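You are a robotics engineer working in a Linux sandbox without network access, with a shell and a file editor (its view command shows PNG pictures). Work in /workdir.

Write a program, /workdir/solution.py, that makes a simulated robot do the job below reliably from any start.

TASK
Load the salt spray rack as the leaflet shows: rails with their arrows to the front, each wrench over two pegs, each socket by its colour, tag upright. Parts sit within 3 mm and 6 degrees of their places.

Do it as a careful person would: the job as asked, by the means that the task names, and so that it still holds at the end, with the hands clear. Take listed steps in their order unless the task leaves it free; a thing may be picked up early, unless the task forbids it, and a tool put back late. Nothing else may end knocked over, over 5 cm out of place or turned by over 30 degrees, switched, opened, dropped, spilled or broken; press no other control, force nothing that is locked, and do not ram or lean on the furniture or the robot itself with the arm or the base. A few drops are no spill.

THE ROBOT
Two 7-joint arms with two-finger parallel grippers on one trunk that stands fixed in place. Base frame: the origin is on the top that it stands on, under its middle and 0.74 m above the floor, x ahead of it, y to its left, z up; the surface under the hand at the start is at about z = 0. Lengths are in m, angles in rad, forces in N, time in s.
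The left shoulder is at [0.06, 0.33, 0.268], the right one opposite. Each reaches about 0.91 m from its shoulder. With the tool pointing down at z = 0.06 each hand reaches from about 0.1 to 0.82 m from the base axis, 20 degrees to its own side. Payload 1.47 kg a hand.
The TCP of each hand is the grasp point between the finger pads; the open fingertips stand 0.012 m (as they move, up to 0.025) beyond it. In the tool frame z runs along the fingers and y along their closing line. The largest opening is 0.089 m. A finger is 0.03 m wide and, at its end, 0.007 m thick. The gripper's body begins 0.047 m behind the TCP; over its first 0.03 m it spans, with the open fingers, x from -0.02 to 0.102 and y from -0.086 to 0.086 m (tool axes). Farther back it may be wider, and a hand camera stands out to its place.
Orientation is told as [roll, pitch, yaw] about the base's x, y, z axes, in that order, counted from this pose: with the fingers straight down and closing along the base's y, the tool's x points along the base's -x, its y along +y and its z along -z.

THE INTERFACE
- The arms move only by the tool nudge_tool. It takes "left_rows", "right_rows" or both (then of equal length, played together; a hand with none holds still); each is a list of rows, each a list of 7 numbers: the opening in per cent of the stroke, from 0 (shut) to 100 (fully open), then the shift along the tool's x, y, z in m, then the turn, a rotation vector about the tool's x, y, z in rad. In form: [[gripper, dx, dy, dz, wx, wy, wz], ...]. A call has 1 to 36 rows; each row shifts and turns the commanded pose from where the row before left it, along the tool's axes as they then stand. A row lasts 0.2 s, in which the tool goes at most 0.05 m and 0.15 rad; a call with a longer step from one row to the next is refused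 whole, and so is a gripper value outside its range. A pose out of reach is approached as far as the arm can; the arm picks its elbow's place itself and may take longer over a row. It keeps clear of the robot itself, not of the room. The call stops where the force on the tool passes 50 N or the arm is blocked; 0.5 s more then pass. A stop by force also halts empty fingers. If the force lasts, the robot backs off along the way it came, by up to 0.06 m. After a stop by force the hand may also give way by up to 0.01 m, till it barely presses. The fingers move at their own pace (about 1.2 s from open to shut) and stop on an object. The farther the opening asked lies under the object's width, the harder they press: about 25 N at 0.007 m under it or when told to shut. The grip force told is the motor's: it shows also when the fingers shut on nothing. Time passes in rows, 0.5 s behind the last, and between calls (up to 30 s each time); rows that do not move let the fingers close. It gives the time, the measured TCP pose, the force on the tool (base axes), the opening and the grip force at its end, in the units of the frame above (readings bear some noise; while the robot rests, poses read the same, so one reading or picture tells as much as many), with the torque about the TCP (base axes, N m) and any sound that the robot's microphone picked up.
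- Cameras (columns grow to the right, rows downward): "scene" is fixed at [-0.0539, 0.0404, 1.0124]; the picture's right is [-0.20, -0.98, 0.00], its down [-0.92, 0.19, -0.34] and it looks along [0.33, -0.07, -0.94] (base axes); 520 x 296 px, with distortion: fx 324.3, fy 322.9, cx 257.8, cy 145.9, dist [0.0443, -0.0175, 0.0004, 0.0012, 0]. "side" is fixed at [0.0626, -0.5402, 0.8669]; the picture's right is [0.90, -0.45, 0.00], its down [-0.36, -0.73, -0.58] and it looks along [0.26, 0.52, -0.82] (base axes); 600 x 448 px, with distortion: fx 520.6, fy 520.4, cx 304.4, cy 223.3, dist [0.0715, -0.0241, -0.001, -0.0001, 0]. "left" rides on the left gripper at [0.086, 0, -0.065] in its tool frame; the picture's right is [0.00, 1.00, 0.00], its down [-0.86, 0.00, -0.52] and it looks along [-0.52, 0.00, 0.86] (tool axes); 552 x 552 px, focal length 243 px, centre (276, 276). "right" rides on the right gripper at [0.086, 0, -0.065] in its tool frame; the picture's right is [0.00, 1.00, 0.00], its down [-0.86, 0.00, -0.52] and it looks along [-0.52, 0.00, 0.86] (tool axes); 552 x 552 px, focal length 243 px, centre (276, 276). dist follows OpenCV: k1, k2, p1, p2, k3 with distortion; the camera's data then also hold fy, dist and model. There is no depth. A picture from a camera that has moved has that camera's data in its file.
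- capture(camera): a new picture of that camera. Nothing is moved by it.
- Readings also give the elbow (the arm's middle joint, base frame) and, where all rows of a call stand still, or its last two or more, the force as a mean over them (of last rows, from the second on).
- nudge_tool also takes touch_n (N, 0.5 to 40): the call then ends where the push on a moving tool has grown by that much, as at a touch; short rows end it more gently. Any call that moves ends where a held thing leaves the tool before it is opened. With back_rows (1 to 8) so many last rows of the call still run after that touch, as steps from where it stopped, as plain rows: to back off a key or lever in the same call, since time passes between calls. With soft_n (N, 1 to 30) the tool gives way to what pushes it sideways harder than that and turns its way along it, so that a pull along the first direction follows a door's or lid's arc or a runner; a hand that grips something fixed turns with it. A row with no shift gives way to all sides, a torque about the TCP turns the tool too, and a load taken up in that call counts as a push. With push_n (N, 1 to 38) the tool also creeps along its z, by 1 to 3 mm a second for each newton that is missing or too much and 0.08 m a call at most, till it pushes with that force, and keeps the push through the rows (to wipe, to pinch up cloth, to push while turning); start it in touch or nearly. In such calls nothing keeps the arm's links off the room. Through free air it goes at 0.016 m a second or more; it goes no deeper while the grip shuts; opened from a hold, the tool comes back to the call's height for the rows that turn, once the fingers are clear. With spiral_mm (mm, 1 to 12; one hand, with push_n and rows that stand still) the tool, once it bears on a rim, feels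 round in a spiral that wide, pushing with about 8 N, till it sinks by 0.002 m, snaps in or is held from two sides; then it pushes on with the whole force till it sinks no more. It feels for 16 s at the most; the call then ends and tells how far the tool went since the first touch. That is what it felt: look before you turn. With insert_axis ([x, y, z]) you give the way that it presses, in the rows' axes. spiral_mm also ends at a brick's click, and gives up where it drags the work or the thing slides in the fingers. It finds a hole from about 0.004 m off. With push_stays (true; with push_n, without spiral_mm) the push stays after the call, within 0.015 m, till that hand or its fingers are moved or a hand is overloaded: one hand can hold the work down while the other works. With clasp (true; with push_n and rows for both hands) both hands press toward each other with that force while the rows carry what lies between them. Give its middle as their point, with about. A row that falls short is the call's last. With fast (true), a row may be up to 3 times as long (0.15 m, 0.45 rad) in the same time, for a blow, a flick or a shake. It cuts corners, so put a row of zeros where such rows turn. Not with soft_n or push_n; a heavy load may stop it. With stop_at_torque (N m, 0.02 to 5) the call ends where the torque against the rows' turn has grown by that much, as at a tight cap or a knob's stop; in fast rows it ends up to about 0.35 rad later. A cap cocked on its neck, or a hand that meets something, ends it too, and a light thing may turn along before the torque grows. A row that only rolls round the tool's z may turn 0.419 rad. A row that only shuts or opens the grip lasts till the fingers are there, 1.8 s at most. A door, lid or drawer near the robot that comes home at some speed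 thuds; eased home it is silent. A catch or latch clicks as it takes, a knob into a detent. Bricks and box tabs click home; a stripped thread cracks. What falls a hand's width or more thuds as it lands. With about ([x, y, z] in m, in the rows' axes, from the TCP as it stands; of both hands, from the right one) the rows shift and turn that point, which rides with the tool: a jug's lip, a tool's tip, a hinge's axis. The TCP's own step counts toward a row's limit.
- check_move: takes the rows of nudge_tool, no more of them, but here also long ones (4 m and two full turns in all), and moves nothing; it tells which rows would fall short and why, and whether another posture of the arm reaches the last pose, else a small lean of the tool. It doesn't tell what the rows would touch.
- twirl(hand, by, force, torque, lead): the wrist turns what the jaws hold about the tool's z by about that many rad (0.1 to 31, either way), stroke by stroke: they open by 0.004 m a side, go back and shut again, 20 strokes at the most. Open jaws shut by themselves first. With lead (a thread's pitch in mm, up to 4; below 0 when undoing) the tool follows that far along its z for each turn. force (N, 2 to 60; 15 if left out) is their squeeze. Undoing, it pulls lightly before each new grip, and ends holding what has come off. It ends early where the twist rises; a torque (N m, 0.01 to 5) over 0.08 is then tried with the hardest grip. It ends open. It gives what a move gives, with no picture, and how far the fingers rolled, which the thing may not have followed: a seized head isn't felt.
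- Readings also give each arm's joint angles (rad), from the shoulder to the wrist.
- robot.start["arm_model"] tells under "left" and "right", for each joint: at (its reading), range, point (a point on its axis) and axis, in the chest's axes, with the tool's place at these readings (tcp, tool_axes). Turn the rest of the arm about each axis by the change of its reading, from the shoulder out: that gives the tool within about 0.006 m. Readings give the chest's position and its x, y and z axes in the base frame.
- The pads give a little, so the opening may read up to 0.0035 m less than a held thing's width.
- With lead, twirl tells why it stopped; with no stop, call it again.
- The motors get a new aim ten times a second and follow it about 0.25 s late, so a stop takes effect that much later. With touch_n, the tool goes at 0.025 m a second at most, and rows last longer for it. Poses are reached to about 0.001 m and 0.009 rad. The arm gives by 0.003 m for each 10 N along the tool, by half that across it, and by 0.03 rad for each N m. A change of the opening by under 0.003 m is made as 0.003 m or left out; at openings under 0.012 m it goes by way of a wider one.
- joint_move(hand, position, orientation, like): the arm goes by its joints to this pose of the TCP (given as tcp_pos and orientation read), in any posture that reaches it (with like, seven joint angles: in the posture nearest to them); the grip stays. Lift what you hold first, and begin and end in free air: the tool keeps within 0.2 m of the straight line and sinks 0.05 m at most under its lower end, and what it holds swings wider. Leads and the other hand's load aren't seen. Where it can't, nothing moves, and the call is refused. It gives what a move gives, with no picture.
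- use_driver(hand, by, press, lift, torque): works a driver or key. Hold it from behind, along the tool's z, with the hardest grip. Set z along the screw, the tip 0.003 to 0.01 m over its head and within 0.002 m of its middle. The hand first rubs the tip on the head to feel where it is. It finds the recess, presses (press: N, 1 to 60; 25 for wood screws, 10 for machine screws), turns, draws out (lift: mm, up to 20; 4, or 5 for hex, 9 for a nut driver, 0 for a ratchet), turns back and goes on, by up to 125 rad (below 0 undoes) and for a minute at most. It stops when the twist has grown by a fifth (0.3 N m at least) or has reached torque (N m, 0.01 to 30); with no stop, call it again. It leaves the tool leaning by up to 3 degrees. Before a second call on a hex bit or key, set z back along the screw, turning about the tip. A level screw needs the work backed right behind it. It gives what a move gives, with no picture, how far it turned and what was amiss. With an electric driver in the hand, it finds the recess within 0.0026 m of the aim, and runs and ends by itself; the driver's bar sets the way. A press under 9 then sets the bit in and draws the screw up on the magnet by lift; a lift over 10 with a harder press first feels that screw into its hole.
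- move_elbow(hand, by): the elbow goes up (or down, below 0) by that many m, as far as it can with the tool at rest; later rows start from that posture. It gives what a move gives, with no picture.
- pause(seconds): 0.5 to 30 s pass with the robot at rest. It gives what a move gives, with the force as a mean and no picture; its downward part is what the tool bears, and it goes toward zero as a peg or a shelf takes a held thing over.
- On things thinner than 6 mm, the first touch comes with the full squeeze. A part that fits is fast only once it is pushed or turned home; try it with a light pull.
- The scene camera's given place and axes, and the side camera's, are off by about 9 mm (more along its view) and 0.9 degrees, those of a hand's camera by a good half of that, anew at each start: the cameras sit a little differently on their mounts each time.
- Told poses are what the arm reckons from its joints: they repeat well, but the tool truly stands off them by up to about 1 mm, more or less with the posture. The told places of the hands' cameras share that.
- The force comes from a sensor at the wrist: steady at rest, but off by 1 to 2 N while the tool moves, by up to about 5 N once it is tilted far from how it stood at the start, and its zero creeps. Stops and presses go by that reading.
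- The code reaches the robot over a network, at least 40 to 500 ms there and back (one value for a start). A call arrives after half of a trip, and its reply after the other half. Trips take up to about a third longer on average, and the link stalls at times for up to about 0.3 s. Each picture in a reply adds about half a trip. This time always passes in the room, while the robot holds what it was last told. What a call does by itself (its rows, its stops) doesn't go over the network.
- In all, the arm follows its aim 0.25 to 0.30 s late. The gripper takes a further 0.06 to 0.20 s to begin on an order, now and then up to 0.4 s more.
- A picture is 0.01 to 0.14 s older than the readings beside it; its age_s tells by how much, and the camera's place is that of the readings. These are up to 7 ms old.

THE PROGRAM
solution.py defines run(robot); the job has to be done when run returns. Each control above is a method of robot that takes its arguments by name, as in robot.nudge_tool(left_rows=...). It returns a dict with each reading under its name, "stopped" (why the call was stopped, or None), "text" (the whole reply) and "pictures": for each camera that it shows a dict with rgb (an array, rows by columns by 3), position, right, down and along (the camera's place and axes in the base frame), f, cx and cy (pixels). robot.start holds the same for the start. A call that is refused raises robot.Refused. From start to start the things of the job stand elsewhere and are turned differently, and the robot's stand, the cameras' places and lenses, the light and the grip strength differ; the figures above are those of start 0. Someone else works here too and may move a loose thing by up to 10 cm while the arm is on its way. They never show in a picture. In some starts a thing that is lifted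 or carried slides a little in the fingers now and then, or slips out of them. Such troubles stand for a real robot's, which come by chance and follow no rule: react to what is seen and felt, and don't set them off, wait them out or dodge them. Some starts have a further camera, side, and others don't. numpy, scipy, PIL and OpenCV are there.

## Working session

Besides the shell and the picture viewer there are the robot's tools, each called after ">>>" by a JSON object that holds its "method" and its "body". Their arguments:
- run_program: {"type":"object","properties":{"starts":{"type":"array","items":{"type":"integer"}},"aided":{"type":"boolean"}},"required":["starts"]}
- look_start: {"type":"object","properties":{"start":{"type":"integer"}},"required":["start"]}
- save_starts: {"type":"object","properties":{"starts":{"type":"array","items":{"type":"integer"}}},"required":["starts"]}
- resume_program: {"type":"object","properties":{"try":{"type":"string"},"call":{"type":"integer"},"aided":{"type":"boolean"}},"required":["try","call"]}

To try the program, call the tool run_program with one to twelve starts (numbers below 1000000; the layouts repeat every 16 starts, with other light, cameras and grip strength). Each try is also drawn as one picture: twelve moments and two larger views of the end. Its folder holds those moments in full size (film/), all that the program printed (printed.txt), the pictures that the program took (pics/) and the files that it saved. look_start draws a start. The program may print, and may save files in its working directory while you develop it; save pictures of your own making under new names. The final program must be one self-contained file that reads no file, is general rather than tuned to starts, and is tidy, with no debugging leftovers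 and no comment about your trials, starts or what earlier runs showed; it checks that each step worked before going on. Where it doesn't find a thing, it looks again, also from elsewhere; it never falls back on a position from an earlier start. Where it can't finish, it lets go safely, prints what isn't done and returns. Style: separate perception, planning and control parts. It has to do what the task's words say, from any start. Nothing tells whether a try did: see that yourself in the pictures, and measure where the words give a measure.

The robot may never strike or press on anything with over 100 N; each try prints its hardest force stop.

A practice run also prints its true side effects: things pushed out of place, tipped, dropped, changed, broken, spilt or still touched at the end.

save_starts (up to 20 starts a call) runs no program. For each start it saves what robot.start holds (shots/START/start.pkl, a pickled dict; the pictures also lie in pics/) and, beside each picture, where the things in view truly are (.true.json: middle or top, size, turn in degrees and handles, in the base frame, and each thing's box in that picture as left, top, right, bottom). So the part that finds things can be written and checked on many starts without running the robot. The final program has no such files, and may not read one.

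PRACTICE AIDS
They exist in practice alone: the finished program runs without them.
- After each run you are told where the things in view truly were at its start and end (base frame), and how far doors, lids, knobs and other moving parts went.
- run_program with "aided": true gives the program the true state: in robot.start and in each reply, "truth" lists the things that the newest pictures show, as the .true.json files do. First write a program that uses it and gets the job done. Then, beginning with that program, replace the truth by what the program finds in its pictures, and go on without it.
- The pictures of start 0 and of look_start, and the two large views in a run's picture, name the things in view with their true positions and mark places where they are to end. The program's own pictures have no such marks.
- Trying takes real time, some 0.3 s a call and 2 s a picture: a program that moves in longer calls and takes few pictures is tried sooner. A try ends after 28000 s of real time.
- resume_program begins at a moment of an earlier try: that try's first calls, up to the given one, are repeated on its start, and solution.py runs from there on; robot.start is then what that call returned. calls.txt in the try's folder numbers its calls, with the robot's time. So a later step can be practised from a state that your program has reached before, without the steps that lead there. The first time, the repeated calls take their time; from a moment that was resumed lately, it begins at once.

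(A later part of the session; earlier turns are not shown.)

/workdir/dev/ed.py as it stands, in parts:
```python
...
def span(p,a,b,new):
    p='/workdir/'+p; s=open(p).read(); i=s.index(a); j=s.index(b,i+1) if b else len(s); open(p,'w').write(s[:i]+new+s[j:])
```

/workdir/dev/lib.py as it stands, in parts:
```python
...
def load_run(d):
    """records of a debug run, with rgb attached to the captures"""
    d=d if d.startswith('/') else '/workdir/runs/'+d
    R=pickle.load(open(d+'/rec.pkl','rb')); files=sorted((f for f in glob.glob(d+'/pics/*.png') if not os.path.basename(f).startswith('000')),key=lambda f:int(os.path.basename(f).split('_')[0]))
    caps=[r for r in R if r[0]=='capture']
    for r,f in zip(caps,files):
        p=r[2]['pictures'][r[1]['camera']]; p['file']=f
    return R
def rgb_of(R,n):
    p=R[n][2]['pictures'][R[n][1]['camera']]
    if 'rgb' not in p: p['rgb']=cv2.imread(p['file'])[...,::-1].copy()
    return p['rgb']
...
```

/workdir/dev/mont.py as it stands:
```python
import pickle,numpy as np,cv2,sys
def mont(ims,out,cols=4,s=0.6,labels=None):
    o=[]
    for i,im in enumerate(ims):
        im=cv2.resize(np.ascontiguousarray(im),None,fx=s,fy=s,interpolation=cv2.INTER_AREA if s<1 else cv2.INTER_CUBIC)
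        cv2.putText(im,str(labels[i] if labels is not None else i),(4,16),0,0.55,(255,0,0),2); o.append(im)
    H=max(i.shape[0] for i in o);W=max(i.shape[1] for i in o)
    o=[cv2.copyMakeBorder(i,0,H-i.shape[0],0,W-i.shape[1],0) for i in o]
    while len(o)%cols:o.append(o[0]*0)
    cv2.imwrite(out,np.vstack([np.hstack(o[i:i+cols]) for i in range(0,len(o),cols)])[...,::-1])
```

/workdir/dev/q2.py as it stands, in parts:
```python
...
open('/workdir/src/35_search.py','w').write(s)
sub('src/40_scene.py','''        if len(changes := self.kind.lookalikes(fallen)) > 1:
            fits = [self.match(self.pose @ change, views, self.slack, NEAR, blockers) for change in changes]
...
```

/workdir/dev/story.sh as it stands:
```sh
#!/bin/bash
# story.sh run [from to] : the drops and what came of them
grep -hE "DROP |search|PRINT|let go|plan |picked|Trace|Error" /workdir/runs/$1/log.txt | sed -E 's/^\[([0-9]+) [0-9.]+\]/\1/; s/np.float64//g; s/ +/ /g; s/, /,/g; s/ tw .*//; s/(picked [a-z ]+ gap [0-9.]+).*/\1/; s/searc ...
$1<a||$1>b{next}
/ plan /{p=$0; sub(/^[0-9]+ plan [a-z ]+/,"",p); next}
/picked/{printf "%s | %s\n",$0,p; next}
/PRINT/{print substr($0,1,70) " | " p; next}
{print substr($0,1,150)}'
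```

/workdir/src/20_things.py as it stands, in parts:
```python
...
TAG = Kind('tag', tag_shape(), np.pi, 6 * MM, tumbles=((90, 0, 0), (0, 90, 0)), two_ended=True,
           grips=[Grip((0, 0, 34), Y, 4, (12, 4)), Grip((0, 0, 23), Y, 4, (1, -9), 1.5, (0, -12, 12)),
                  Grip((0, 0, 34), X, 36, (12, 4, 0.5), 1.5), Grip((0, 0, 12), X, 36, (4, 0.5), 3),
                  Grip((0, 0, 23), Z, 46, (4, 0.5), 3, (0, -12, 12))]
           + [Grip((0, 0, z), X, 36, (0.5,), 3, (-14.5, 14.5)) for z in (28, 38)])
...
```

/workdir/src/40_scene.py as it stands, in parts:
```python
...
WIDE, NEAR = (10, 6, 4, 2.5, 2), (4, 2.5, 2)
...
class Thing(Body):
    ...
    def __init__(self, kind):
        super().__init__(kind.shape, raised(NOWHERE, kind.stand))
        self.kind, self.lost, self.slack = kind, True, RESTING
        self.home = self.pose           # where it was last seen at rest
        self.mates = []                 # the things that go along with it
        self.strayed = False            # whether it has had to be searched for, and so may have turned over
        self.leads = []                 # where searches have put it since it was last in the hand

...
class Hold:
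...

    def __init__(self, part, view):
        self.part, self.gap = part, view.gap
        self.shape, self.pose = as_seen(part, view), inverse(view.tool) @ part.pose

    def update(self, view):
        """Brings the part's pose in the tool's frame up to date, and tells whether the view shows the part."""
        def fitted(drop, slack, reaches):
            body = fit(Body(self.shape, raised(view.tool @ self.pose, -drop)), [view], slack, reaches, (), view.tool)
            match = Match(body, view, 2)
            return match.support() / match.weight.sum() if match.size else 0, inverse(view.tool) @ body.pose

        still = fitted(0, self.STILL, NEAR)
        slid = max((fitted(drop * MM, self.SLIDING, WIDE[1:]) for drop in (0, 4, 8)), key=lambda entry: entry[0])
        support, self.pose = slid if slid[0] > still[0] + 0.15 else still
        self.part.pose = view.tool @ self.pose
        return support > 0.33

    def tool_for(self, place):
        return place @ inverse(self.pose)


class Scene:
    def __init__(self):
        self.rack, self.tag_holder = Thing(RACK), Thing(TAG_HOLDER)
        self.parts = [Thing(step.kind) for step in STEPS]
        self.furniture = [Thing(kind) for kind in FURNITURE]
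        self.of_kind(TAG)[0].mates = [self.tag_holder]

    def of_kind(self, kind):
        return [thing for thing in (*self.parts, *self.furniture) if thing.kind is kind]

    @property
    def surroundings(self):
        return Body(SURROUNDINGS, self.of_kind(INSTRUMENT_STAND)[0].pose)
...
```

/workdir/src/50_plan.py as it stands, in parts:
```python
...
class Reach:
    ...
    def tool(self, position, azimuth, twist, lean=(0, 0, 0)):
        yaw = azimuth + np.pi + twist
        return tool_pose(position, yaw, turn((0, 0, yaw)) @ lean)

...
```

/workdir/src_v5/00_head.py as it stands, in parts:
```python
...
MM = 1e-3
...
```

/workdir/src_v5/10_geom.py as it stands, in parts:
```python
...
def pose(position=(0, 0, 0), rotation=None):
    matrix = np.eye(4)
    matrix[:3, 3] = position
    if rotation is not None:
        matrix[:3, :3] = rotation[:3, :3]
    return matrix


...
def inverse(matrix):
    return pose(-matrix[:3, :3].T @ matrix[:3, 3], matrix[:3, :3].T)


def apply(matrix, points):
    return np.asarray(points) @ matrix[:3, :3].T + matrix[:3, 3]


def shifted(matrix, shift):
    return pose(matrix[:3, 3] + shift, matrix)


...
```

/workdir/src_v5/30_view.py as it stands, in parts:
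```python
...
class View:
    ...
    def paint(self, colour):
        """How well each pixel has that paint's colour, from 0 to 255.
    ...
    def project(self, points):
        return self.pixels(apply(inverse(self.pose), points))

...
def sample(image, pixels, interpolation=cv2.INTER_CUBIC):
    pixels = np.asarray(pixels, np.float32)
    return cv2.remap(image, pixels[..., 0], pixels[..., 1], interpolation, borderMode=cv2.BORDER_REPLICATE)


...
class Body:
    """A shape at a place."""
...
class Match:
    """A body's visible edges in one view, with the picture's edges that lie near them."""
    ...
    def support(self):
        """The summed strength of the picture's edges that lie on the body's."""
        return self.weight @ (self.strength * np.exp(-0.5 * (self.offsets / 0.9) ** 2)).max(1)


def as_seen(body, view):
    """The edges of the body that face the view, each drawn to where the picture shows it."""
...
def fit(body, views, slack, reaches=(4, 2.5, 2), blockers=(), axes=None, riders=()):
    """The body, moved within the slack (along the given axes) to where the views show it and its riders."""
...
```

>>> {"method": "run_program", "body": {"starts": [85,86,87,88,89,90]}}

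```text
start 85: the program ran to its end; ended at 1034 s after 465 calls; force stops 0; side effects: none; picture: runs/021_start85/film.png
truly, at the start (base frame, m): rack base middle [0.246, -0.094, 0.017], turned 1.0 degrees; peg rail middle [0.429, 0.075, 0.018], turned -100.0 degrees; peg rail middle [0.366, 0.142, 0.018], turned -79.0 degrees; silver ring wrench middle [0.345, -0.352, 0.017], turned 4.0 degrees; silver test socket middle [0.231, 0.082, 0.019], turned 5.0 degrees; black ring wrench middle [0.34, -0.272, 0.017], turned 4.0 degrees; black test socket middle [0.433, -0.036, 0.019], turned -108.0 degrees; gold ring wrench middle [0.347, -0.392, 0.017], turned 4.0 degrees; gold test socket middle [0.312, 0.084, 0.019], turned -35.0 degrees; blue ring wrench middle [0.342, -0.312, 0.017], turned 4.0 degrees; blue test socket middle [0.447, 0.018, 0.019], turned -120.0 degrees; collector tube middle [0.285, 0.263, 0.038], turned 34.0 degrees; fog funnel middle [0.115, 0.153, 0.023], turned -93.0 degrees; batch tag middle [0.546, 0.219, 0.029], turned -116.0 degrees; stem thermometer middle [0.337, -0.55, 0.069], turned -90.0 degrees; immersion heater middle [0.453, -0.55, 0.08], turned -90.0 degrees
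truly, at the end (base frame, m): rack base middle [0.246, -0.094, 0.017], turned 1.0 degrees; peg rail middle [0.322, -0.128, 0.032], turned 17.0 degrees; peg rail middle [0.172, -0.131, 0.032], turned -15.0 degrees; silver ring wrench middle [0.249, -0.181, 0.041], turned 1.0 degrees; silver test socket middle [0.133, -0.012, 0.033], turned -53.0 degrees; black ring wrench middle [0.248, -0.146, 0.04], turned 1.0 degrees; black test socket middle [0.181, -0.01, 0.033], turned -113.0 degrees; gold ring wrench middle [0.248, -0.112, 0.04], turned 1.0 degrees; gold test socket middle [0.229, -0.009, 0.033], turned -59.0 degrees; blue ring wrench middle [0.247, -0.077, 0.04], turned 1.0 degrees; blue test socket middle [0.277, -0.008, 0.033], turned -122.0 degrees; collector tube middle [0.343, -0.013, 0.052], turned 36.0 degrees; fog funnel middle [0.344, -0.014, 0.096], turned -91.0 degrees; batch tag middle [0.133, -0.077, 0.037], turned -178.0 degrees; stem thermometer middle [0.337, -0.55, 0.069], turned -90.0 degrees; air pipe middle [0.395, -0.55, 0.077], turned -90.0 degrees
[38] Trying again: the rail is no longer where it was.
[177] Trying again: the part has slipped out of the right hand.
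[290] Trying again: the left hand was stopped: stopped in row 12 (left hand): the force on the tool changed by as much as was asked; the commanded pose now 
[317] Trying again: the part has slipped out of the left hand.
[342] Trying again: the part has slipped out of the left hand.
[465] The rack is loaded.

start 86: the program ran to its end; ended at 653 s after 332 calls; force stops 0; side effects: none; picture: runs/021_start86/film.png
truly, at the start (base frame, m): rack base middle [0.415, 0.002, 0.017], turned -97.0 degrees; peg rail middle [0.483, 0.187, 0.018], turned -88.0 degrees; peg rail middle [0.408, 0.245, 0.018], turned -76.0 degrees; silver ring wrench middle [0.378, -0.284, 0.017], turned -6.0 degrees; silver test socket middle [0.215, 0.203, 0.019], turned -169.0 degrees; black ring wrench middle [0.387, -0.204, 0.017], turned -6.0 degrees; black test socket middle [0.246, 0.089, 0.019], turned -74.0 degrees; gold ring wrench middle [0.374, -0.323, 0.017], turned -6.0 degrees; gold test socket middle [0.282, 0.2, 0.019], turned -88.0 degrees; blue ring wrench middle [0.383, -0.244, 0.017], turned -6.0 degrees; blue test socket middle [0.286, 0.256, 0.019], turned -76.0 degrees; collector tube middle [0.113, 0.016, 0.038], turned -98.0 degrees; fog funnel middle [0.435, 0.335, 0.023], turned 79.0 degrees; batch tag middle [0.52, 0.261, 0.029], turned -67.0 degrees; wrench rest middle [0.38, -0.264, 0.007], turned -96.0 degrees; immersion heater middle [0.453, -0.45, 0.08], turned -90.0 degrees
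truly, at the end (base frame, m): rack base middle [0.415, 0.002, 0.017], turned -97.0 degrees; peg rail middle [0.389, 0.081, 0.032], turned -113.0 degrees; peg rail middle [0.37, -0.068, 0.032], turned -81.0 degrees; silver ring wrench middle [0.328, 0.013, 0.041], turned -97.0 degrees; silver test socket middle [0.513, 0.104, 0.033], turned -156.0 degrees; black ring wrench middle [0.363, 0.009, 0.04], turned -97.0 degrees; black test socket middle [0.507, 0.056, 0.033], turned -91.0 degrees; gold ring wrench middle [0.397, 0.004, 0.04], turned -97.0 degrees; gold test socket middle [0.502, 0.007, 0.033], turned -162.0 degrees; blue ring wrench middle [0.432, 0.001, 0.04], turned -97.0 degrees; blue test socket middle [0.496, -0.04, 0.033], turned -90.0 degrees; collector tube middle [0.48, -0.104, 0.052], turned -134.0 degrees; fog funnel middle [0.481, -0.105, 0.096], turned 72.0 degrees; batch tag middle [0.448, 0.112, 0.037], turned -97.0 degrees; stem thermometer middle [0.337, -0.45, 0.069], turned -90.0 degrees; air pipe middle [0.395, -0.45, 0.077], turned -90.0 degrees
[203] Trying again: the gold socket is no longer where it was.
[332] The rack is loaded.

start 87: the program ran to its end; ended at 756 s after 353 calls; force stops 0; side effects: none; picture: runs/021_start87/film.png
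truly, at the start (base frame, m): rack base middle [0.342, 0.012, 0.017], turned 175.0 degrees; peg rail middle [0.459, 0.192, 0.018], turned -86.0 degrees; peg rail middle [0.45, 0.24, 0.018], turned -90.0 degrees; silver ring wrench middle [0.295, -0.264, 0.017], turned -10.0 degrees; silver test socket middle [0.21, 0.197, 0.019], turned 123.0 degrees; black ring wrench middle [0.31, -0.186, 0.017], turned -10.0 degrees; black test socket middle [0.345, 0.196, 0.019], turned -98.0 degrees; gold ring wrench middle [0.288, -0.304, 0.017], turned -10.0 degrees; gold test socket middle [0.274, 0.213, 0.019], turned -60.0 degrees; blue ring wrench middle [0.303, -0.225, 0.017], turned -10.0 degrees; blue test socket middle [0.343, 0.252, 0.019], turned -87.0 degrees; collector tube middle [0.546, 0.416, 0.038], turned 129.0 degrees; fog funnel middle [0.55, 0.31, 0.023], turned -11.0 degrees; batch tag middle [0.463, 0.343, 0.029], turned -91.0 degrees; wrench rest middle [0.299, -0.245, 0.007], turned -100.0 degrees; funnel holder middle [0.36, 0.315, 0.012], turned -90.0 degrees
truly, at the end (base frame, m): rack base middle [0.342, 0.012, 0.017], turned 175.0 degrees; peg rail middle [0.42, 0.04, 0.032], turned 159.0 degrees; peg rail middle [0.271, 0.054, 0.032], turned -169.0 degrees; silver ring wrench middle [0.351, 0.1, 0.041], turned 175.0 degrees; silver test socket middle [0.446, -0.083, 0.033], turned 55.0 degrees; black ring wrench middle [0.347, 0.065, 0.04], turned 175.0 degrees; black test socket middle [0.399, -0.078, 0.033], turned -132.0 degrees; gold ring wrench middle [0.345, 0.03, 0.04], turned 175.0 degrees; gold test socket middle [0.351, -0.073, 0.033], turned -72.0 degrees; blue ring wrench middle [0.341, -0.005, 0.04], turned 175.0 degrees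; blue test socket middle [0.302, -0.069, 0.033], turned -70.0 degrees; collector tube middle [0.237, -0.057, 0.052], turned 123.0 degrees; fog funnel middle [0.237, -0.058, 0.096], turned -62.0 degrees; batch tag middle [0.454, -0.018, 0.037], turned -6.0 degrees; stem thermometer middle [0.337, -0.45, 0.069], turned -90.0 degrees; air pipe middle [0.395, -0.45, 0.077], turned -90.0 degrees
[129] Trying again: the part has slipped out of the right hand.
[151] Trying again: the part has slipped out of the right hand.
[353] The rack is loaded.

start 88: the program ran to its end; ended at 901 s after 419 calls; force stops 0; side effects: none; picture: runs/021_start88/film.png
truly, at the start (base frame, m): rack base middle [0.325, -0.05, 0.017], turned -90.0 degrees; peg rail middle [0.4, 0.135, 0.018], turned -90.0 degrees; peg rail middle [0.431, 0.185, 0.018], turned -92.0 degrees; silver ring wrench middle [0.346, -0.334, 0.017], turned -23.0 degrees; silver test socket middle [0.173, 0.165, 0.019], turned -84.0 degrees; black ring wrench middle [0.377, -0.26, 0.017], turned -23.0 degrees; black test socket middle [0.284, 0.144, 0.019], turned -113.0 degrees; gold ring wrench middle [0.33, -0.371, 0.017], turned -23.0 degrees; gold test socket middle [0.227, 0.171, 0.019], turned -84.0 degrees; blue ring wrench middle [0.362, -0.297, 0.017], turned -23.0 degrees; blue test socket middle [0.27, 0.205, 0.019], turned -86.0 degrees; collector tube middle [0.051, 0.192, 0.038], turned 39.0 degrees; fog funnel middle [0.188, 0.296, 0.023], turned 120.0 degrees; batch tag middle [0.46, 0.297, 0.029], turned -112.0 degrees; leaflet middle [0.59, -0.061, 0.133], turned -88.0 degrees; tag holder middle [0.46, 0.297, 0.009], turned -112.0 degrees
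truly, at the end (base frame, m): rack base middle [0.325, -0.05, 0.017], turned -90.0 degrees; peg rail middle [0.29, 0.026, 0.032], turned -106.0 degrees; peg rail middle [0.29, -0.125, 0.032], turned -74.0 degrees; silver ring wrench middle [0.238, -0.049, 0.041], turned -90.0 degrees; silver test socket middle [0.411, 0.063, 0.033], turned -155.0 degrees; black ring wrench middle [0.272, -0.049, 0.04], turned -90.0 degrees; black test socket middle [0.409, 0.014, 0.033], turned -158.0 degrees; gold ring wrench middle [0.308, -0.049, 0.04], turned -90.0 degrees; gold test socket middle [0.41, -0.034, 0.033], turned -95.0 degrees; blue ring wrench middle [0.342, -0.049, 0.04], turned -90.0 degrees; blue test socket middle [0.41, -0.081, 0.033], turned -95.0 degrees; collector tube middle [0.403, -0.149, 0.052], turned -10.0 degrees; fog funnel middle [0.403, -0.149, 0.096], turned 135.0 degrees; batch tag middle [0.345, 0.063, 0.037], turned -90.0 degrees; stem thermometer middle [0.287, -0.5, 0.069], turned -90.0 degrees; air pipe middle [0.345, -0.5, 0.077], turned -90.0 degrees
[167] Trying again: the part has slipped out of the right hand.
[301] Trying again: the tag did not go onto its place.
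[356] Trying again: the part has slipped out of the left hand.
[419] The rack is loaded.

start 89: the program ran to its end; ended at 657 s after 306 calls; force stops 0; side effects: none; picture: runs/021_start89/film.png
truly, at the start (base frame, m): rack base middle [0.265, -0.042, 0.017], turned -93.0 degrees; peg rail middle [0.384, 0.147, 0.018], turned -88.0 degrees; peg rail middle [0.399, 0.2, 0.018], turned -86.0 degrees; silver ring wrench middle [0.262, -0.318, 0.017], turned -3.0 degrees; silver test socket middle [0.099, 0.062, 0.019], turned -99.0 degrees; black ring wrench middle [0.267, -0.238, 0.017], turned -3.0 degrees; black test socket middle [0.282, 0.147, 0.019], turned -106.0 degrees; gold ring wrench middle [0.26, -0.358, 0.017], turned -3.0 degrees; gold test socket middle [0.188, 0.163, 0.019], turned -61.0 degrees; blue ring wrench middle [0.265, -0.278, 0.017], turned -3.0 degrees; blue test socket middle [0.29, 0.198, 0.019], turned 179.0 degrees; collector tube middle [0.322, 0.374, 0.038], turned 95.0 degrees; fog funnel middle [0.195, 0.292, 0.023], turned 133.0 degrees; batch tag middle [0.378, 0.302, 0.029], turned -82.0 degrees; leaflet middle [0.542, -0.112, 0.133], turned -92.0 degrees; wrench rest middle [0.264, -0.298, 0.007], turned -93.0 degrees
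truly, at the end (base frame, m): rack base middle [0.265, -0.042, 0.017], turned -93.0 degrees; peg rail middle [0.234, 0.035, 0.032], turned -109.0 degrees; peg rail middle [0.226, -0.115, 0.032], turned -77.0 degrees; silver ring wrench middle [0.178, -0.037, 0.041], turned -93.0 degrees; silver test socket middle [0.357, 0.065, 0.033], turned -86.0 degrees; black ring wrench middle [0.212, -0.04, 0.04], turned -93.0 degrees; black test socket middle [0.354, 0.018, 0.033], turned -97.0 degrees; gold ring wrench middle [0.247, -0.041, 0.04], turned -93.0 degrees; gold test socket middle [0.351, -0.031, 0.033], turned -99.0 degrees; blue ring wrench middle [0.283, -0.043, 0.04], turned -93.0 degrees; blue test socket middle [0.349, -0.078, 0.033], turned 152.0 degrees; collector tube middle [0.338, -0.145, 0.052], turned 121.0 degrees; fog funnel middle [0.339, -0.144, 0.096], turned 145.0 degrees; batch tag middle [0.292, 0.069, 0.037], turned -93.0 degrees; stem thermometer middle [0.287, -0.5, 0.069], turned -90.0 degrees; air pipe middle [0.345, -0.5, 0.077], turned -90.0 degrees
[306] The rack is loaded.

start 90: the program ran to its end; ended at 711 s after 309 calls; force stops 0; side effects: none; picture: runs/021_start90/film.png
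truly, at the start (base frame, m): rack base middle [0.293, 0.09, 0.017], turned -90.0 degrees; peg rail middle [0.4, 0.291, 0.018], turned -99.0 degrees; peg rail middle [0.471, 0.346, 0.018], turned -85.0 degrees; silver ring wrench middle [0.321, -0.183, 0.017], turned 8.0 degrees; silver test socket middle [0.139, 0.235, 0.019], turned 122.0 degrees; black ring wrench middle [0.311, -0.103, 0.017], turned 8.0 degrees; black test socket middle [0.285, 0.291, 0.019], turned -73.0 degrees; gold ring wrench middle [0.327, -0.222, 0.017], turned 8.0 degrees; gold test socket middle [0.222, 0.302, 0.019], turned 34.0 degrees; blue ring wrench middle [0.316, -0.143, 0.017], turned 8.0 degrees; blue test socket middle [0.265, 0.357, 0.019], turned -89.0 degrees; collector tube middle [0.338, 0.51, 0.038], turned 160.0 degrees; fog funnel middle [0.155, 0.467, 0.023], turned -14.0 degrees; batch tag middle [0.452, 0.43, 0.029], turned -92.0 degrees; tag holder middle [0.452, 0.43, 0.009], turned -92.0 degrees; leaflet middle [0.584, 0.081, 0.133], turned -90.0 degrees
truly, at the end (base frame, m): rack base middle [0.293, 0.09, 0.017], turned -90.0 degrees; peg rail middle [0.258, 0.165, 0.032], turned -106.0 degrees; peg rail middle [0.256, 0.015, 0.032], turned -75.0 degrees; silver ring wrench middle [0.205, 0.09, 0.041], turned -91.0 degrees; silver test socket middle [0.379, 0.2, 0.033], turned 145.0 degrees; black ring wrench middle [0.239, 0.09, 0.04], turned -91.0 degrees; black test socket middle [0.377, 0.152, 0.033], turned -79.0 degrees; gold ring wrench middle [0.275, 0.09, 0.04], turned -91.0 degrees; gold test socket middle [0.377, 0.105, 0.033], turned 39.0 degrees; blue ring wrench middle [0.31, 0.089, 0.04], turned -91.0 degrees; blue test socket middle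 [0.377, 0.057, 0.033], turned -159.0 degrees; collector tube middle [0.37, -0.009, 0.052], turned 175.0 degrees; fog funnel middle [0.371, -0.009, 0.096], turned -14.0 degrees; batch tag middle [0.314, 0.202, 0.037], turned -90.0 degrees; stem thermometer middle [0.287, -0.35, 0.069], turned -90.0 degrees; air pipe middle [0.345, -0.35, 0.077], turned -90.0 degrees
[309] The rack is loaded.
```

```bash
cd /workdir; grep -l "leant on" runs/021*/rec.pkl; grep -c "truly" runs/021_start85/*.txt; bash dev/story.sh 021_start85 170 450 | cut -c1-170; echo; bash dev/story.sh 021_start88 280 400 | cut -c1-170
```

```text
runs/021_start85/calls.txt:0
runs/021_start85/log.txt:0
runs/021_start85/printed.txt:0
176 picked silver socket gap 25.6 | -1 final w25 0.40 L 0/0
177 PRINT Trying again: the part has slipped out of the right hand. | -1 final w25 0.40 L 0/0
187 [silver socket,[231,80,19],[0.01,-0.01,1.0],R,0.64]
191 [silver socket,[231,80,20],[0,-0.01,1.0],R,0.65]
200 picked silver socket gap 23.6 | -1 final w25 0.43 L 1/0
215 [silver socket,[132,-12,34],[0,0,1.0],R,0.7]
215 let go silver socket OK
224 picked black socket gap 24.0 | -1 final w25 0.28 L 0/0
235 let go black socket OK
244 picked gold socket gap 25.6 | -1 final w25 0.26 L 0/0
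255 let go gold socket OK
264 picked blue socket gap 23.6 | -1 final w25 0.25 L 0/0
275 let go blue socket OK
285 picked tag gap 4.0 | 1 final w4 0.53 L 0/0
290 PRINT Trying again: the left hand was stopped: stopped in row 12 l | 1 final w4 0.53 L 0/0
302 [tag,[487,108,17],[0.93,0.36,0],R,0.76]
306 [tag,[487,108,18],[-0.93,-0.36,0],R,0.75]
315 picked tag gap 4.0 | 1 final w4 6.86 L 60/30
317 PRINT Trying again: the part has slipped out of the left hand. | 1 final w4 6.86 L 60/30
327 [tag,[496,113,17],[-0.93,-0.36,0],R,0.76]
331 [tag,[496,113,18],[-0.93,-0.36,0],R,0.74]
340 picked tag gap 4.0 | 1 final w4 6.86 L 60/30
342 PRINT Trying again: the part has slipped out of the left hand. | 1 final w4 6.86 L 60/30
352 [tag,[502,115,17],[-0.91,-0.42,0],R,0.71]
356 [tag,[502,115,18],[-0.91,-0.42,0],R,0.72]
365 picked tag gap 4.0 | 1 final w4 6.89 L 60/30
390 [tag,[137,-77,41],[-0.34,-0.01,-0.94],F,0.74]
394 [tag,[136,-77,42],[0.35,0.01,0.94],R,0.74]
403 picked tag gap 4.0 | 1 final w4 0.74 L 21/0
418 [tag,[133,-77,37],[0,0,1.0],R,0.77]
418 let go tag OK
427 picked tube gap 30.0 | 1 final w30 0.35 L 0/0
438 let go tube OK
447 picked funnel gap 54.5 | 1 final w56 0.48 L 15/15

301 PRINT Trying again: the tag did not go onto its place. | 
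315 [tag,[459,298,28],[0,0,1.0],R,0.69]
319 [tag,[459,298,29],[0,0,1.0],R,0.74]
328 picked tag gap 4.0 | 1 final w4 0.34 L 0/0
343 [tag,[346,62,37],[-0.01,0,1.0],R,0.79]
343 let go tag OK
354 picked tube gap 29.6 | 1 final w30 1.92 L 30/30
356 PRINT Trying again: the part has slipped out of the left hand. | 1 final w30 1.92 L 30/30
364 [tube,[50,193,38],[0,0,1.0],R,0.8]
368 [tube,[50,193,37],[0,0,1.0],R,0.85]
377 picked tube gap 29.2 | 1 final w30 1.92 L 30/30
392 [tube,[404,-149,52],[-0.01,0,1.0],R,0.73]
392 let go tube OK
```

```bash
cd /workdir && awk -F'[][ ]' '$2>=276 && $2<=296' runs/021_start85/log.txt | cut -c1-170; awk -F'[][ ]' '$2>=357 && $2<=386' runs/021_start85/log.txt | cut -c1-170; echo; awk -F'[][ ]' '$2>=262 && $2<=308' runs/021_start88/log.txt | cut -c1-170; cd dev;  cat > q.py <<'E'
from lib import *
ims=[];ls=[]
for run,a,b in (('021_start85',279,291),('021_start85',362,386),('021_start88',268,301)):
    R=load_run(run)
    for n in range(a,b):
        if R[n][0]=='capture': ims.append(rgb_of(R,n)[150:400,206:346]); ls.append('%s %d'%(run[-2:],n))
mont(ims,'/workdir/v/a.png',7,1.4,ls)
E
python3 q.py
```

```text
[279 602.2]    match tag 0.75 3 [ 0.23  0.78 -0.27  0.17  0.16  0.63]
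[279 602.2] plan tag 1 final w4 cost 0.53 gap 17 lean 0/0 tw -1.8/-1.7 [0.546, 0.218, 0.052]
[281 605.7]    match tag 0.76 3 [ 0.66  0.49 -0.16 -0.22  0.04 -0.08]
[283 610.1]    path left  err [ 0.45 -0.   -0.81 -0.1   0.19 -0.06] gap 17.2
[285 611.4]    match tag 0.48 2 [ 0.01  0.29  0.01  0.   -0.   -0.04]
[285 611.4] picked tag gap 4.0 [  -0.03   -0.04   45.73    0.09 -179.96   -0.3 ]
[289 619.4]    hold True [-0.   -0.65 -0.   -0.    0.   -0.06] 0.73
[289 619.4]    match rack 0.73 3 [ 0.24  1.08 -0.87  0.17  0.05 -0.04]
[290 622.9]    path left STOP err [ 1.12 -0.66 13.38 -0.08  0.11  0.02] gap 4.0
[290 622.9] PRINT Trying again: the left hand was stopped: stopped in row 12 (left hand): the force on the tool changed by as much as was asked; the commanded pose now li
[292 628.2] STOPPED nudge_tool stopped in row 13 (left hand): the held thing left the tool; the commanded pose is now the measured one [('left_wrist_force', [0.1, -0.9, -
[359 784.8]    match tag 0.81 3 [ 0.21 -0.33 -0.04 -0.28 -0.22 -0.46]
[359 784.8] plan tag 1 final w4 cost 6.89 gap 17 lean 60/30 tw 1.4/1.1 [0.476, 0.103, 0.034]
[361 788.4]    match tag 0.74 3 [ 0.03  0.07 -0.14 -0.34  0.07 -0.26]
[363 792.7]    path left  err [-0.03  0.62 -0.43  0.18  0.16  0.1 ] gap 16.8
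[365 794.0]    match tag 0.77 2 [-0.19 -0.4  -0.01  0.01  0.01 -0.19]
[365 794.0] picked tag gap 4.0 [ 11.48   0.84  52.78 173.28  -0.53 -46.22]
[369 801.6]    hold True [-0.   -0.33 -0.    0.    0.   -0.05] 0.80
[369 801.6]    match rack 0.76 3 [-0.62  0.27 -0.83  0.01  0.16  0.14]
[371 805.9]    hold True [-0.   -0.48 -0.   -0.    0.    0.04] 0.83
[371 805.9]    match rack 0.71 3 [ 0.18  0.18 -0.56  0.15  0.13 -0.01]
[372 808.4]    path left STOP err [-0.33  0.5  17.02 -0.24  0.02 -0.05] gap 4.0
[372 808.4]    lower left 13.0
[373 810.0]    path left STOP err [ 0.3  -0.2  13.02 -0.15  0.08 -0.1 ] gap 4.0
[374 827.3]    path left  err [ 2.2   0.8  -2.6  -0.11  0.28  1.95] gap 4.0
[374 827.3]    feel [ 2.2   0.8  -2.6  -0.11  0.28  1.95]
[375 828.9]    path left  err [ 0.7   2.3  -3.98  0.27 -0.33  0.09] gap 4.0
[376 828.9]    hold True [-0.    0.62  0.   -0.   -0.    0.  ] 0.74
[376 828.9]    match rack 0.63 3 [-0.14 -0.23 -0.76  0.19  0.1  -0.02]
[378 830.7]    hold True [-0.    0.06  0.   -0.   -0.    0.01] 0.76
[378 830.7]    match rack 0.67 3 [ 0.18  0.   -0.44  0.12  0.09  0.05]
[379 833.3]    path left STOP err [ 0.85  0.06 14.96 -0.01 -0.39 -0.09] gap 4.0
[379 833.3]    lower left 11.0
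[380 835.1]    path left STOP err [ 0.4  -0.4  10.56  0.12  0.36 -0.17] gap 4.0
[381 852.5]    path left  err [ 4.8   1.5  -2.6  -0.65  0.38  1.58] gap 4.0
[381 852.5]    feel [ 4.8   1.5  -2.6  -0.65  0.38  1.58]
[383 856.1]    path left  err [ 0.87  1.75 -4.4   0.42 -0.61 -0.  ] gap 16.8

[265 531.7]    match rack 0.77 3 [ 0.09 -0.17 -0.15 -0.15 -0.1   0.09]
[265 531.7]    match blue socket 0.82 3 [ 0.24 -0.01 -0.08 -0.05 -0.2  -2.76]
[265 531.7] let go blue socket [  0.01   0.24  -0.08   0.05  -0.23 117.24]
[265 531.7] plan tag 1 final w4 cost 0.88 gap 17 lean 0/0 tw -1.9/-0.8 [0.46, 0.297, 0.052]
[268 542.5] straighten left [-1.831, 1.063, 2.269, 2.012, -0.784, 1.873, -1.206] [-0.272, -0.4, -0.023, 2.082, -0.007, 1.457, -1.991]
[271 546.5]    match tag 0.73 3 [ 0.26  0.85 -0.58  0.06 -0.17  0.06]
[271 546.5] plan tag 1 final w4 cost 0.33 gap 17 lean 0/0 tw -1.9/-0.8 [0.461, 0.298, 0.052]
[273 549.9]    match tag 0.82 3 [-0.02 -0.55 -0.05  0.04 -0.04  0.05]
[275 554.1]    path left  err [-0.37  0.58 -0.7   0.15 -0.2  -0.04] gap 17.2
[277 555.5]    match tag 0.54 2 [ 0.22 -0.08  0.01  0.   -0.    0.12]
[277 555.5] picked tag gap 4.0 [   0.51   -0.14   45.85   -0.32 -179.84    0.17]
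[281 561.7]    hold True [-0.   -0.18  0.   -0.   -0.   -0.1 ] 0.75
[281 561.7]    match rack 0.81 3 [-0.38 -0.03 -0.24 -0.04  0.04 -0.16]
[283 566.0]    hold True [ 0.    0.19  0.   -0.    0.   -0.  ] 0.78
[283 566.0]    match rack 0.83 3 [-0.33  0.06  0.47 -0.26  0.07 -0.07]
[284 567.7]    path left STOP err [-0.01  1.05 22.92  0.1   0.04  0.18] gap 4.0
[284 567.7]    lower left 18.9
[285 569.2]    path left STOP err [ 0.7  -0.8  19.22 -0.01  0.04  0.18] gap 4.0
[286 586.4]    path left  err [-4.3   0.8  -1.6  -0.8  -0.91  0.18] gap 4.4
[286 586.4]    feel [-4.3   0.8  -1.6  -0.8  -0.91  0.18]
[288 587.6]    hold True [ 0.   -1.57  0.    0.    0.   -0.03] 0.53
[288 587.6]    match rack 0.82 3 [ 0.28 -0.04  0.34 -0.23  0.11  0.01]
[290 589.4]    hold True [-0.    0.2  -0.    0.   -0.    0.08] 0.67
[290 589.4]    match rack 0.86 3 [ 0.01  0.01  0.26 -0.26  0.09 -0.02]
[291 591.0]    path left STOP err [-0.31  1.02 22.24  0.1   0.02  0.09] gap 4.0
[291 591.0]    lower left 18.2
[292 592.5]    path left STOP err [ 0.4  -0.5  17.94  0.1   0.07  0.08] gap 4.0
[293 609.7]    feel [-1.3  -1.5  -1.6  -0.12 -0.57  0.  ]
[295 610.9]    hold True [ 0.   -0.07 -0.    0.    0.    0.07] 0.63
[295 610.9]    match rack 0.86 3 [-0.14  0.15  0.19 -0.23  0.13  0.01]
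[297 612.6]    hold True [-0.   -0.56 -0.   -0.   -0.    0.06] 0.50
[297 612.6]    match rack 0.86 3 [ 0.3   0.09  0.25 -0.25  0.12  0.02]
[298 614.2]    path left STOP err [-0.43 -0.37 20.64 -0.14 -0.01 -0.31] gap 4.4
[298 614.2]    lower left 16.6
[299 615.7]    path left STOP err [ 0.2   0.1  16.54 -0.03 -0.01 -0.08] gap 4.0
[300 632.9]    feel [ 0.9   0.1  -1.2   0.06 -0.06 -1.15]
[301 634.1]    path left  err [-0.8  -0.3  -2.96  0.17 -0.06  0.34] gap 4.4
[301 634.1] PRINT Trying again: the tag did not go onto its place.
[305 644.2]    path left STOP err [ 0.29  0.26 71.2   0.16  0.16 -0.05] gap 4.0
[305 644.2]    lower left 67.2
```

View /workdir/v/a.png

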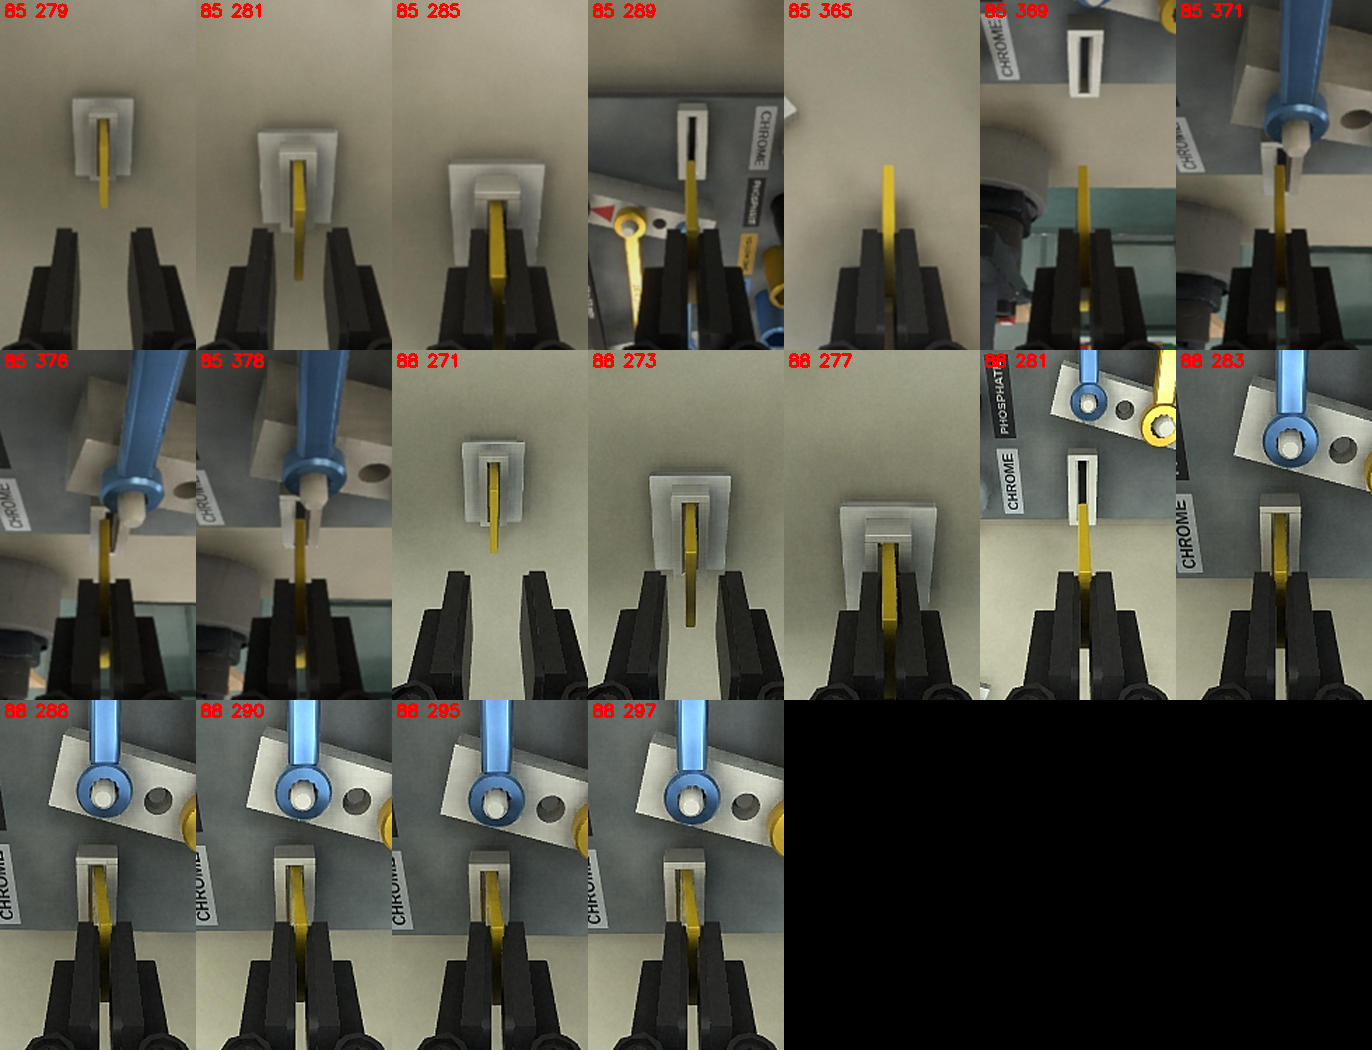

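```bash
cd /workdir/dev; cat > q.py <<'E'
from lib import *
ims=[];ls=[]
for run,ns in (('021_start85',(285,289,365,369,371)),('021_start88',(277,281,283,328,332)),('020_start83',(277,281,283,381,385))):
    R=load_run(run)
    for n in ns:
        ims.append(rgb_of(R,n)[235:375,256:296]); ls.append('%s %d'%(run[-2:],n))
mont(ims,'/workdir/v/a.png',8,4,ls)
E
python3 q.py; grep -h "hold " ../runs/0{13,15,20,21}*/log.txt | grep -v "\[-\?0\. " | grep -vE "\[ *-?0\.0?[0-9]? " | cut -c1-100 | head -30
```

```text
[90 226.2]    hold True [ 0.62 -0.28 -0.45  0.   -0.22 -0.02] 0.75
[110 273.1]    hold True [ 0.45  0.38  0.13  0.   -0.36  0.08] 0.83
[130 322.1]    hold True [ 1.1   0.41 -0.09  0.   -0.08  0.11] 0.85
[148 364.5]    hold True [ 0.62  0.75 -0.2   0.   -0.09  0.07] 0.76
[231 549.6]    hold True [ 0.37  0.09  0.16  0.    0.01 -0.01] 0.71
[233 554.2]    hold True [-0.39 -0.07 -0.2   0.   -0.17  0.  ] 0.77
[274 643.1]    hold True [ 0.17 -0.1  -0.69  0.    0.04 -0.02] 0.75
[128 261.8]    hold True [-0.45 -0.32  0.09 -0.    0.02  0.  ] 0.83
[183 375.5]    hold True [-0.51 -0.1   0.9  -0.   -0.43  0.03] 0.70
[186 379.4]    hold True [-0.52  0.26 -0.4  -0.   -0.27  0.03] 0.71
[309 595.3]    hold True [ 0.41  0.21  0.12  0.    0.02 -0.08] 0.88
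[46 129.4]    hold True [-1.04 -0.53  0.43  0.    0.09 -0.06] 0.81
[66 169.6]    hold True [ 0.41 -0.12  2.91 -0.    2.44  0.09] 0.48
[86 213.2]    hold True [ 2.18  0.2  -0.46 -0.    0.04  0.16] 0.57
[97 231.7]    hold True [-0.36  0.02 -0.32 -0.    0.41  0.  ] 0.51
[128 310.9]    hold True [ 1.42  0.02 -0.55 -0.   -0.08  0.22] 0.59
[172 414.6]    hold True [ 1.48  0.04 -0.26 -0.    0.01  0.11] 0.57
[177 424.1]    hold True [-0.23  0.    0.02 -0.    1.34  0.07] 0.60
[180 429.1]    hold True [ 0.26 -0.32  0.11 -0.    0.86  0.  ] 0.61
[216 515.7]    hold True [ 1.51 -0.2  -0.22  0.    0.18  0.1 ] 0.58
[221 525.2]    hold True [-0.49 -0.59 -0.77 -0.    0.49 -0.03] 0.56
[240 568.1]    hold True [1.92 0.33 2.44 0.   0.43 0.07] 0.57
[262 626.3]    hold True [ 1.13 -0.22 -0.46 -0.   -0.01  0.13] 0.72
[282 673.3]    hold True [ 2.35  0.25  4.2  -0.    1.22  0.1 ] 0.56
[342 797.3]    hold True [ 0.41  0.12 -0.   -0.   -0.33 -0.  ] 0.76
[60 165.3]    hold True [-0.31  0.51  1.84  0.   -1.97  0.14] 0.81
[82 206.8]    hold True [-0.88 -0.24  0.36  0.    0.19 -0.01] 0.83
[120 280.0]    hold True [ 0.34 -0.11  1.15  0.    0.11 -0.07] 0.82
[140 314.4]    hold True [ 0.35  0.16  0.96 -0.    0.16 -0.  ] 0.81
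[260 526.0]    hold True [ 0.34 -0.22  0.28  0.   -0.05 -0.  ] 0.79
```

View /workdir/v/a.png

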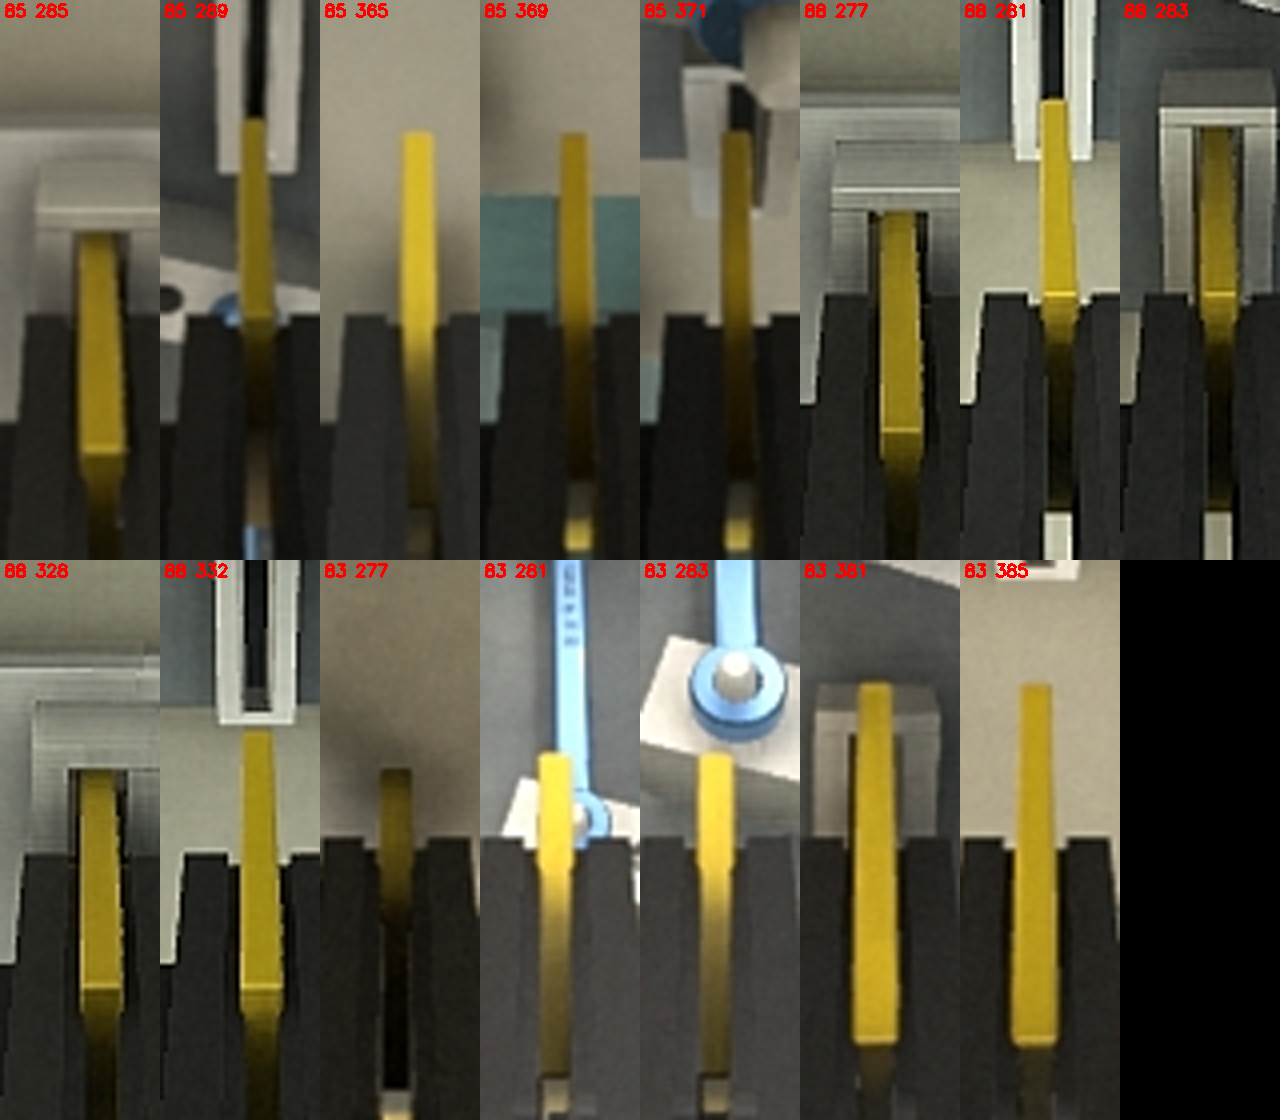

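```bash
cd /workdir/dev; cat rp.py; cat > e.py <<'E'
from ed import *
span('src/40_scene.py','''    def __init__(self, part, view):
        self.part, self.gap = part, view.gap''','''    def tool_for(''','''    def __init__(self, part, view):
        self.part, self.gap = part, view.gap
        self.shape, self.pose = as_seen(part, view), inverse(view.tool) @ part.pose
        self.down = -view.tool[2, :3]       # the way that its weight drew it as it was lifted

    def droop(self, view):
        """How far the tag, seen edge-on, has slid: only the end of its colour in the picture tells that."""
        drops = np.arange(0, 25, 0.5) * MM
        corners = apply(self.pose, self.shape.corners * (1, 0, 1)) + drops[:, None, None] * self.down
        outlines = view.project(apply(view.tool, corners))
        ends = outlines[np.arange(len(drops)), outlines[..., 1].argmin(1)]
        gains = sample(view.paint('gold'), [ends + (0, 1)], cv2.INTER_LINEAR)[0] / 255 - 0.5
        worth = np.cumsum(gains * -np.diff(ends[:, 1], prepend=ends[0, 1])) - 1.2 * (drops > 0) - 30 * drops
        return drops[worth.argmax()]

    def update(self, view):
        """Brings the part's pose in the tool's frame up to date, and tells whether the view shows the part."""
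        def fitted(drop, slack, reaches):
            start = Body(self.shape, view.tool @ shifted(self.pose, drop * self.down))
            body = fit(start, [view], slack, reaches, (), view.tool)
            match = Match(body, view, 2)
            return match.support() / match.weight.sum() if match.size else 0, inverse(view.tool) @ body.pose

        edge_on = self.part.kind is TAG and abs(self.pose[1, 1]) > 0.9
        support, self.pose = best = fitted(self.droop(view) if edge_on else 0, self.STILL, NEAR)
        for drop in () if edge_on else range(0, 21, 4):
            slid = fitted(drop * MM, self.SLIDING, WIDE[1:])
            best = max(best, slid, key=lambda entry: entry[0])
        support, self.pose = best if best[0] > support + 0.15 else (support, self.pose)
        self.part.pose = view.tool @ self.pose
        return support > 0.33

''')
E
python3 e.py
```

```text
"""generic replay: replay(d, hook, stop) ; hook(G) patches the run's own solution"""
import sys,pickle,os,numpy as np,cv2,glob
sys.path.insert(0,'/workdir/dev')
from lib import load_run,rgb_of
class Done(BaseException): pass
def replay(d,hook,stop=10**6):
    R=load_run(d); G={'__name__':'sol'}; exec(compile(open('/workdir/runs/%s/solution.py'%d).read(),'sol','exec'),G)
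    class Rob:
        class Refused(Exception): pass
        start=R[0][2]; n=0
        def __getattr__(s,name):
            def call(**kw):
                Rob.n+=1
                if Rob.n>stop or Rob.n>=len(R): raise Done
                assert R[Rob.n][0]==name,(Rob.n,name,R[Rob.n][0])
                if name=='capture': rgb_of(R,Rob.n)
                if isinstance(R[Rob.n][2],str): raise Rob.Refused(R[Rob.n][2])
                return R[Rob.n][2]
            return call
    G['_STATE']['replay']=1; G['Rob']=Rob; G['R']=R; hook(G)
    try: G['run'](Rob())
    except Done: pass
    return G
```

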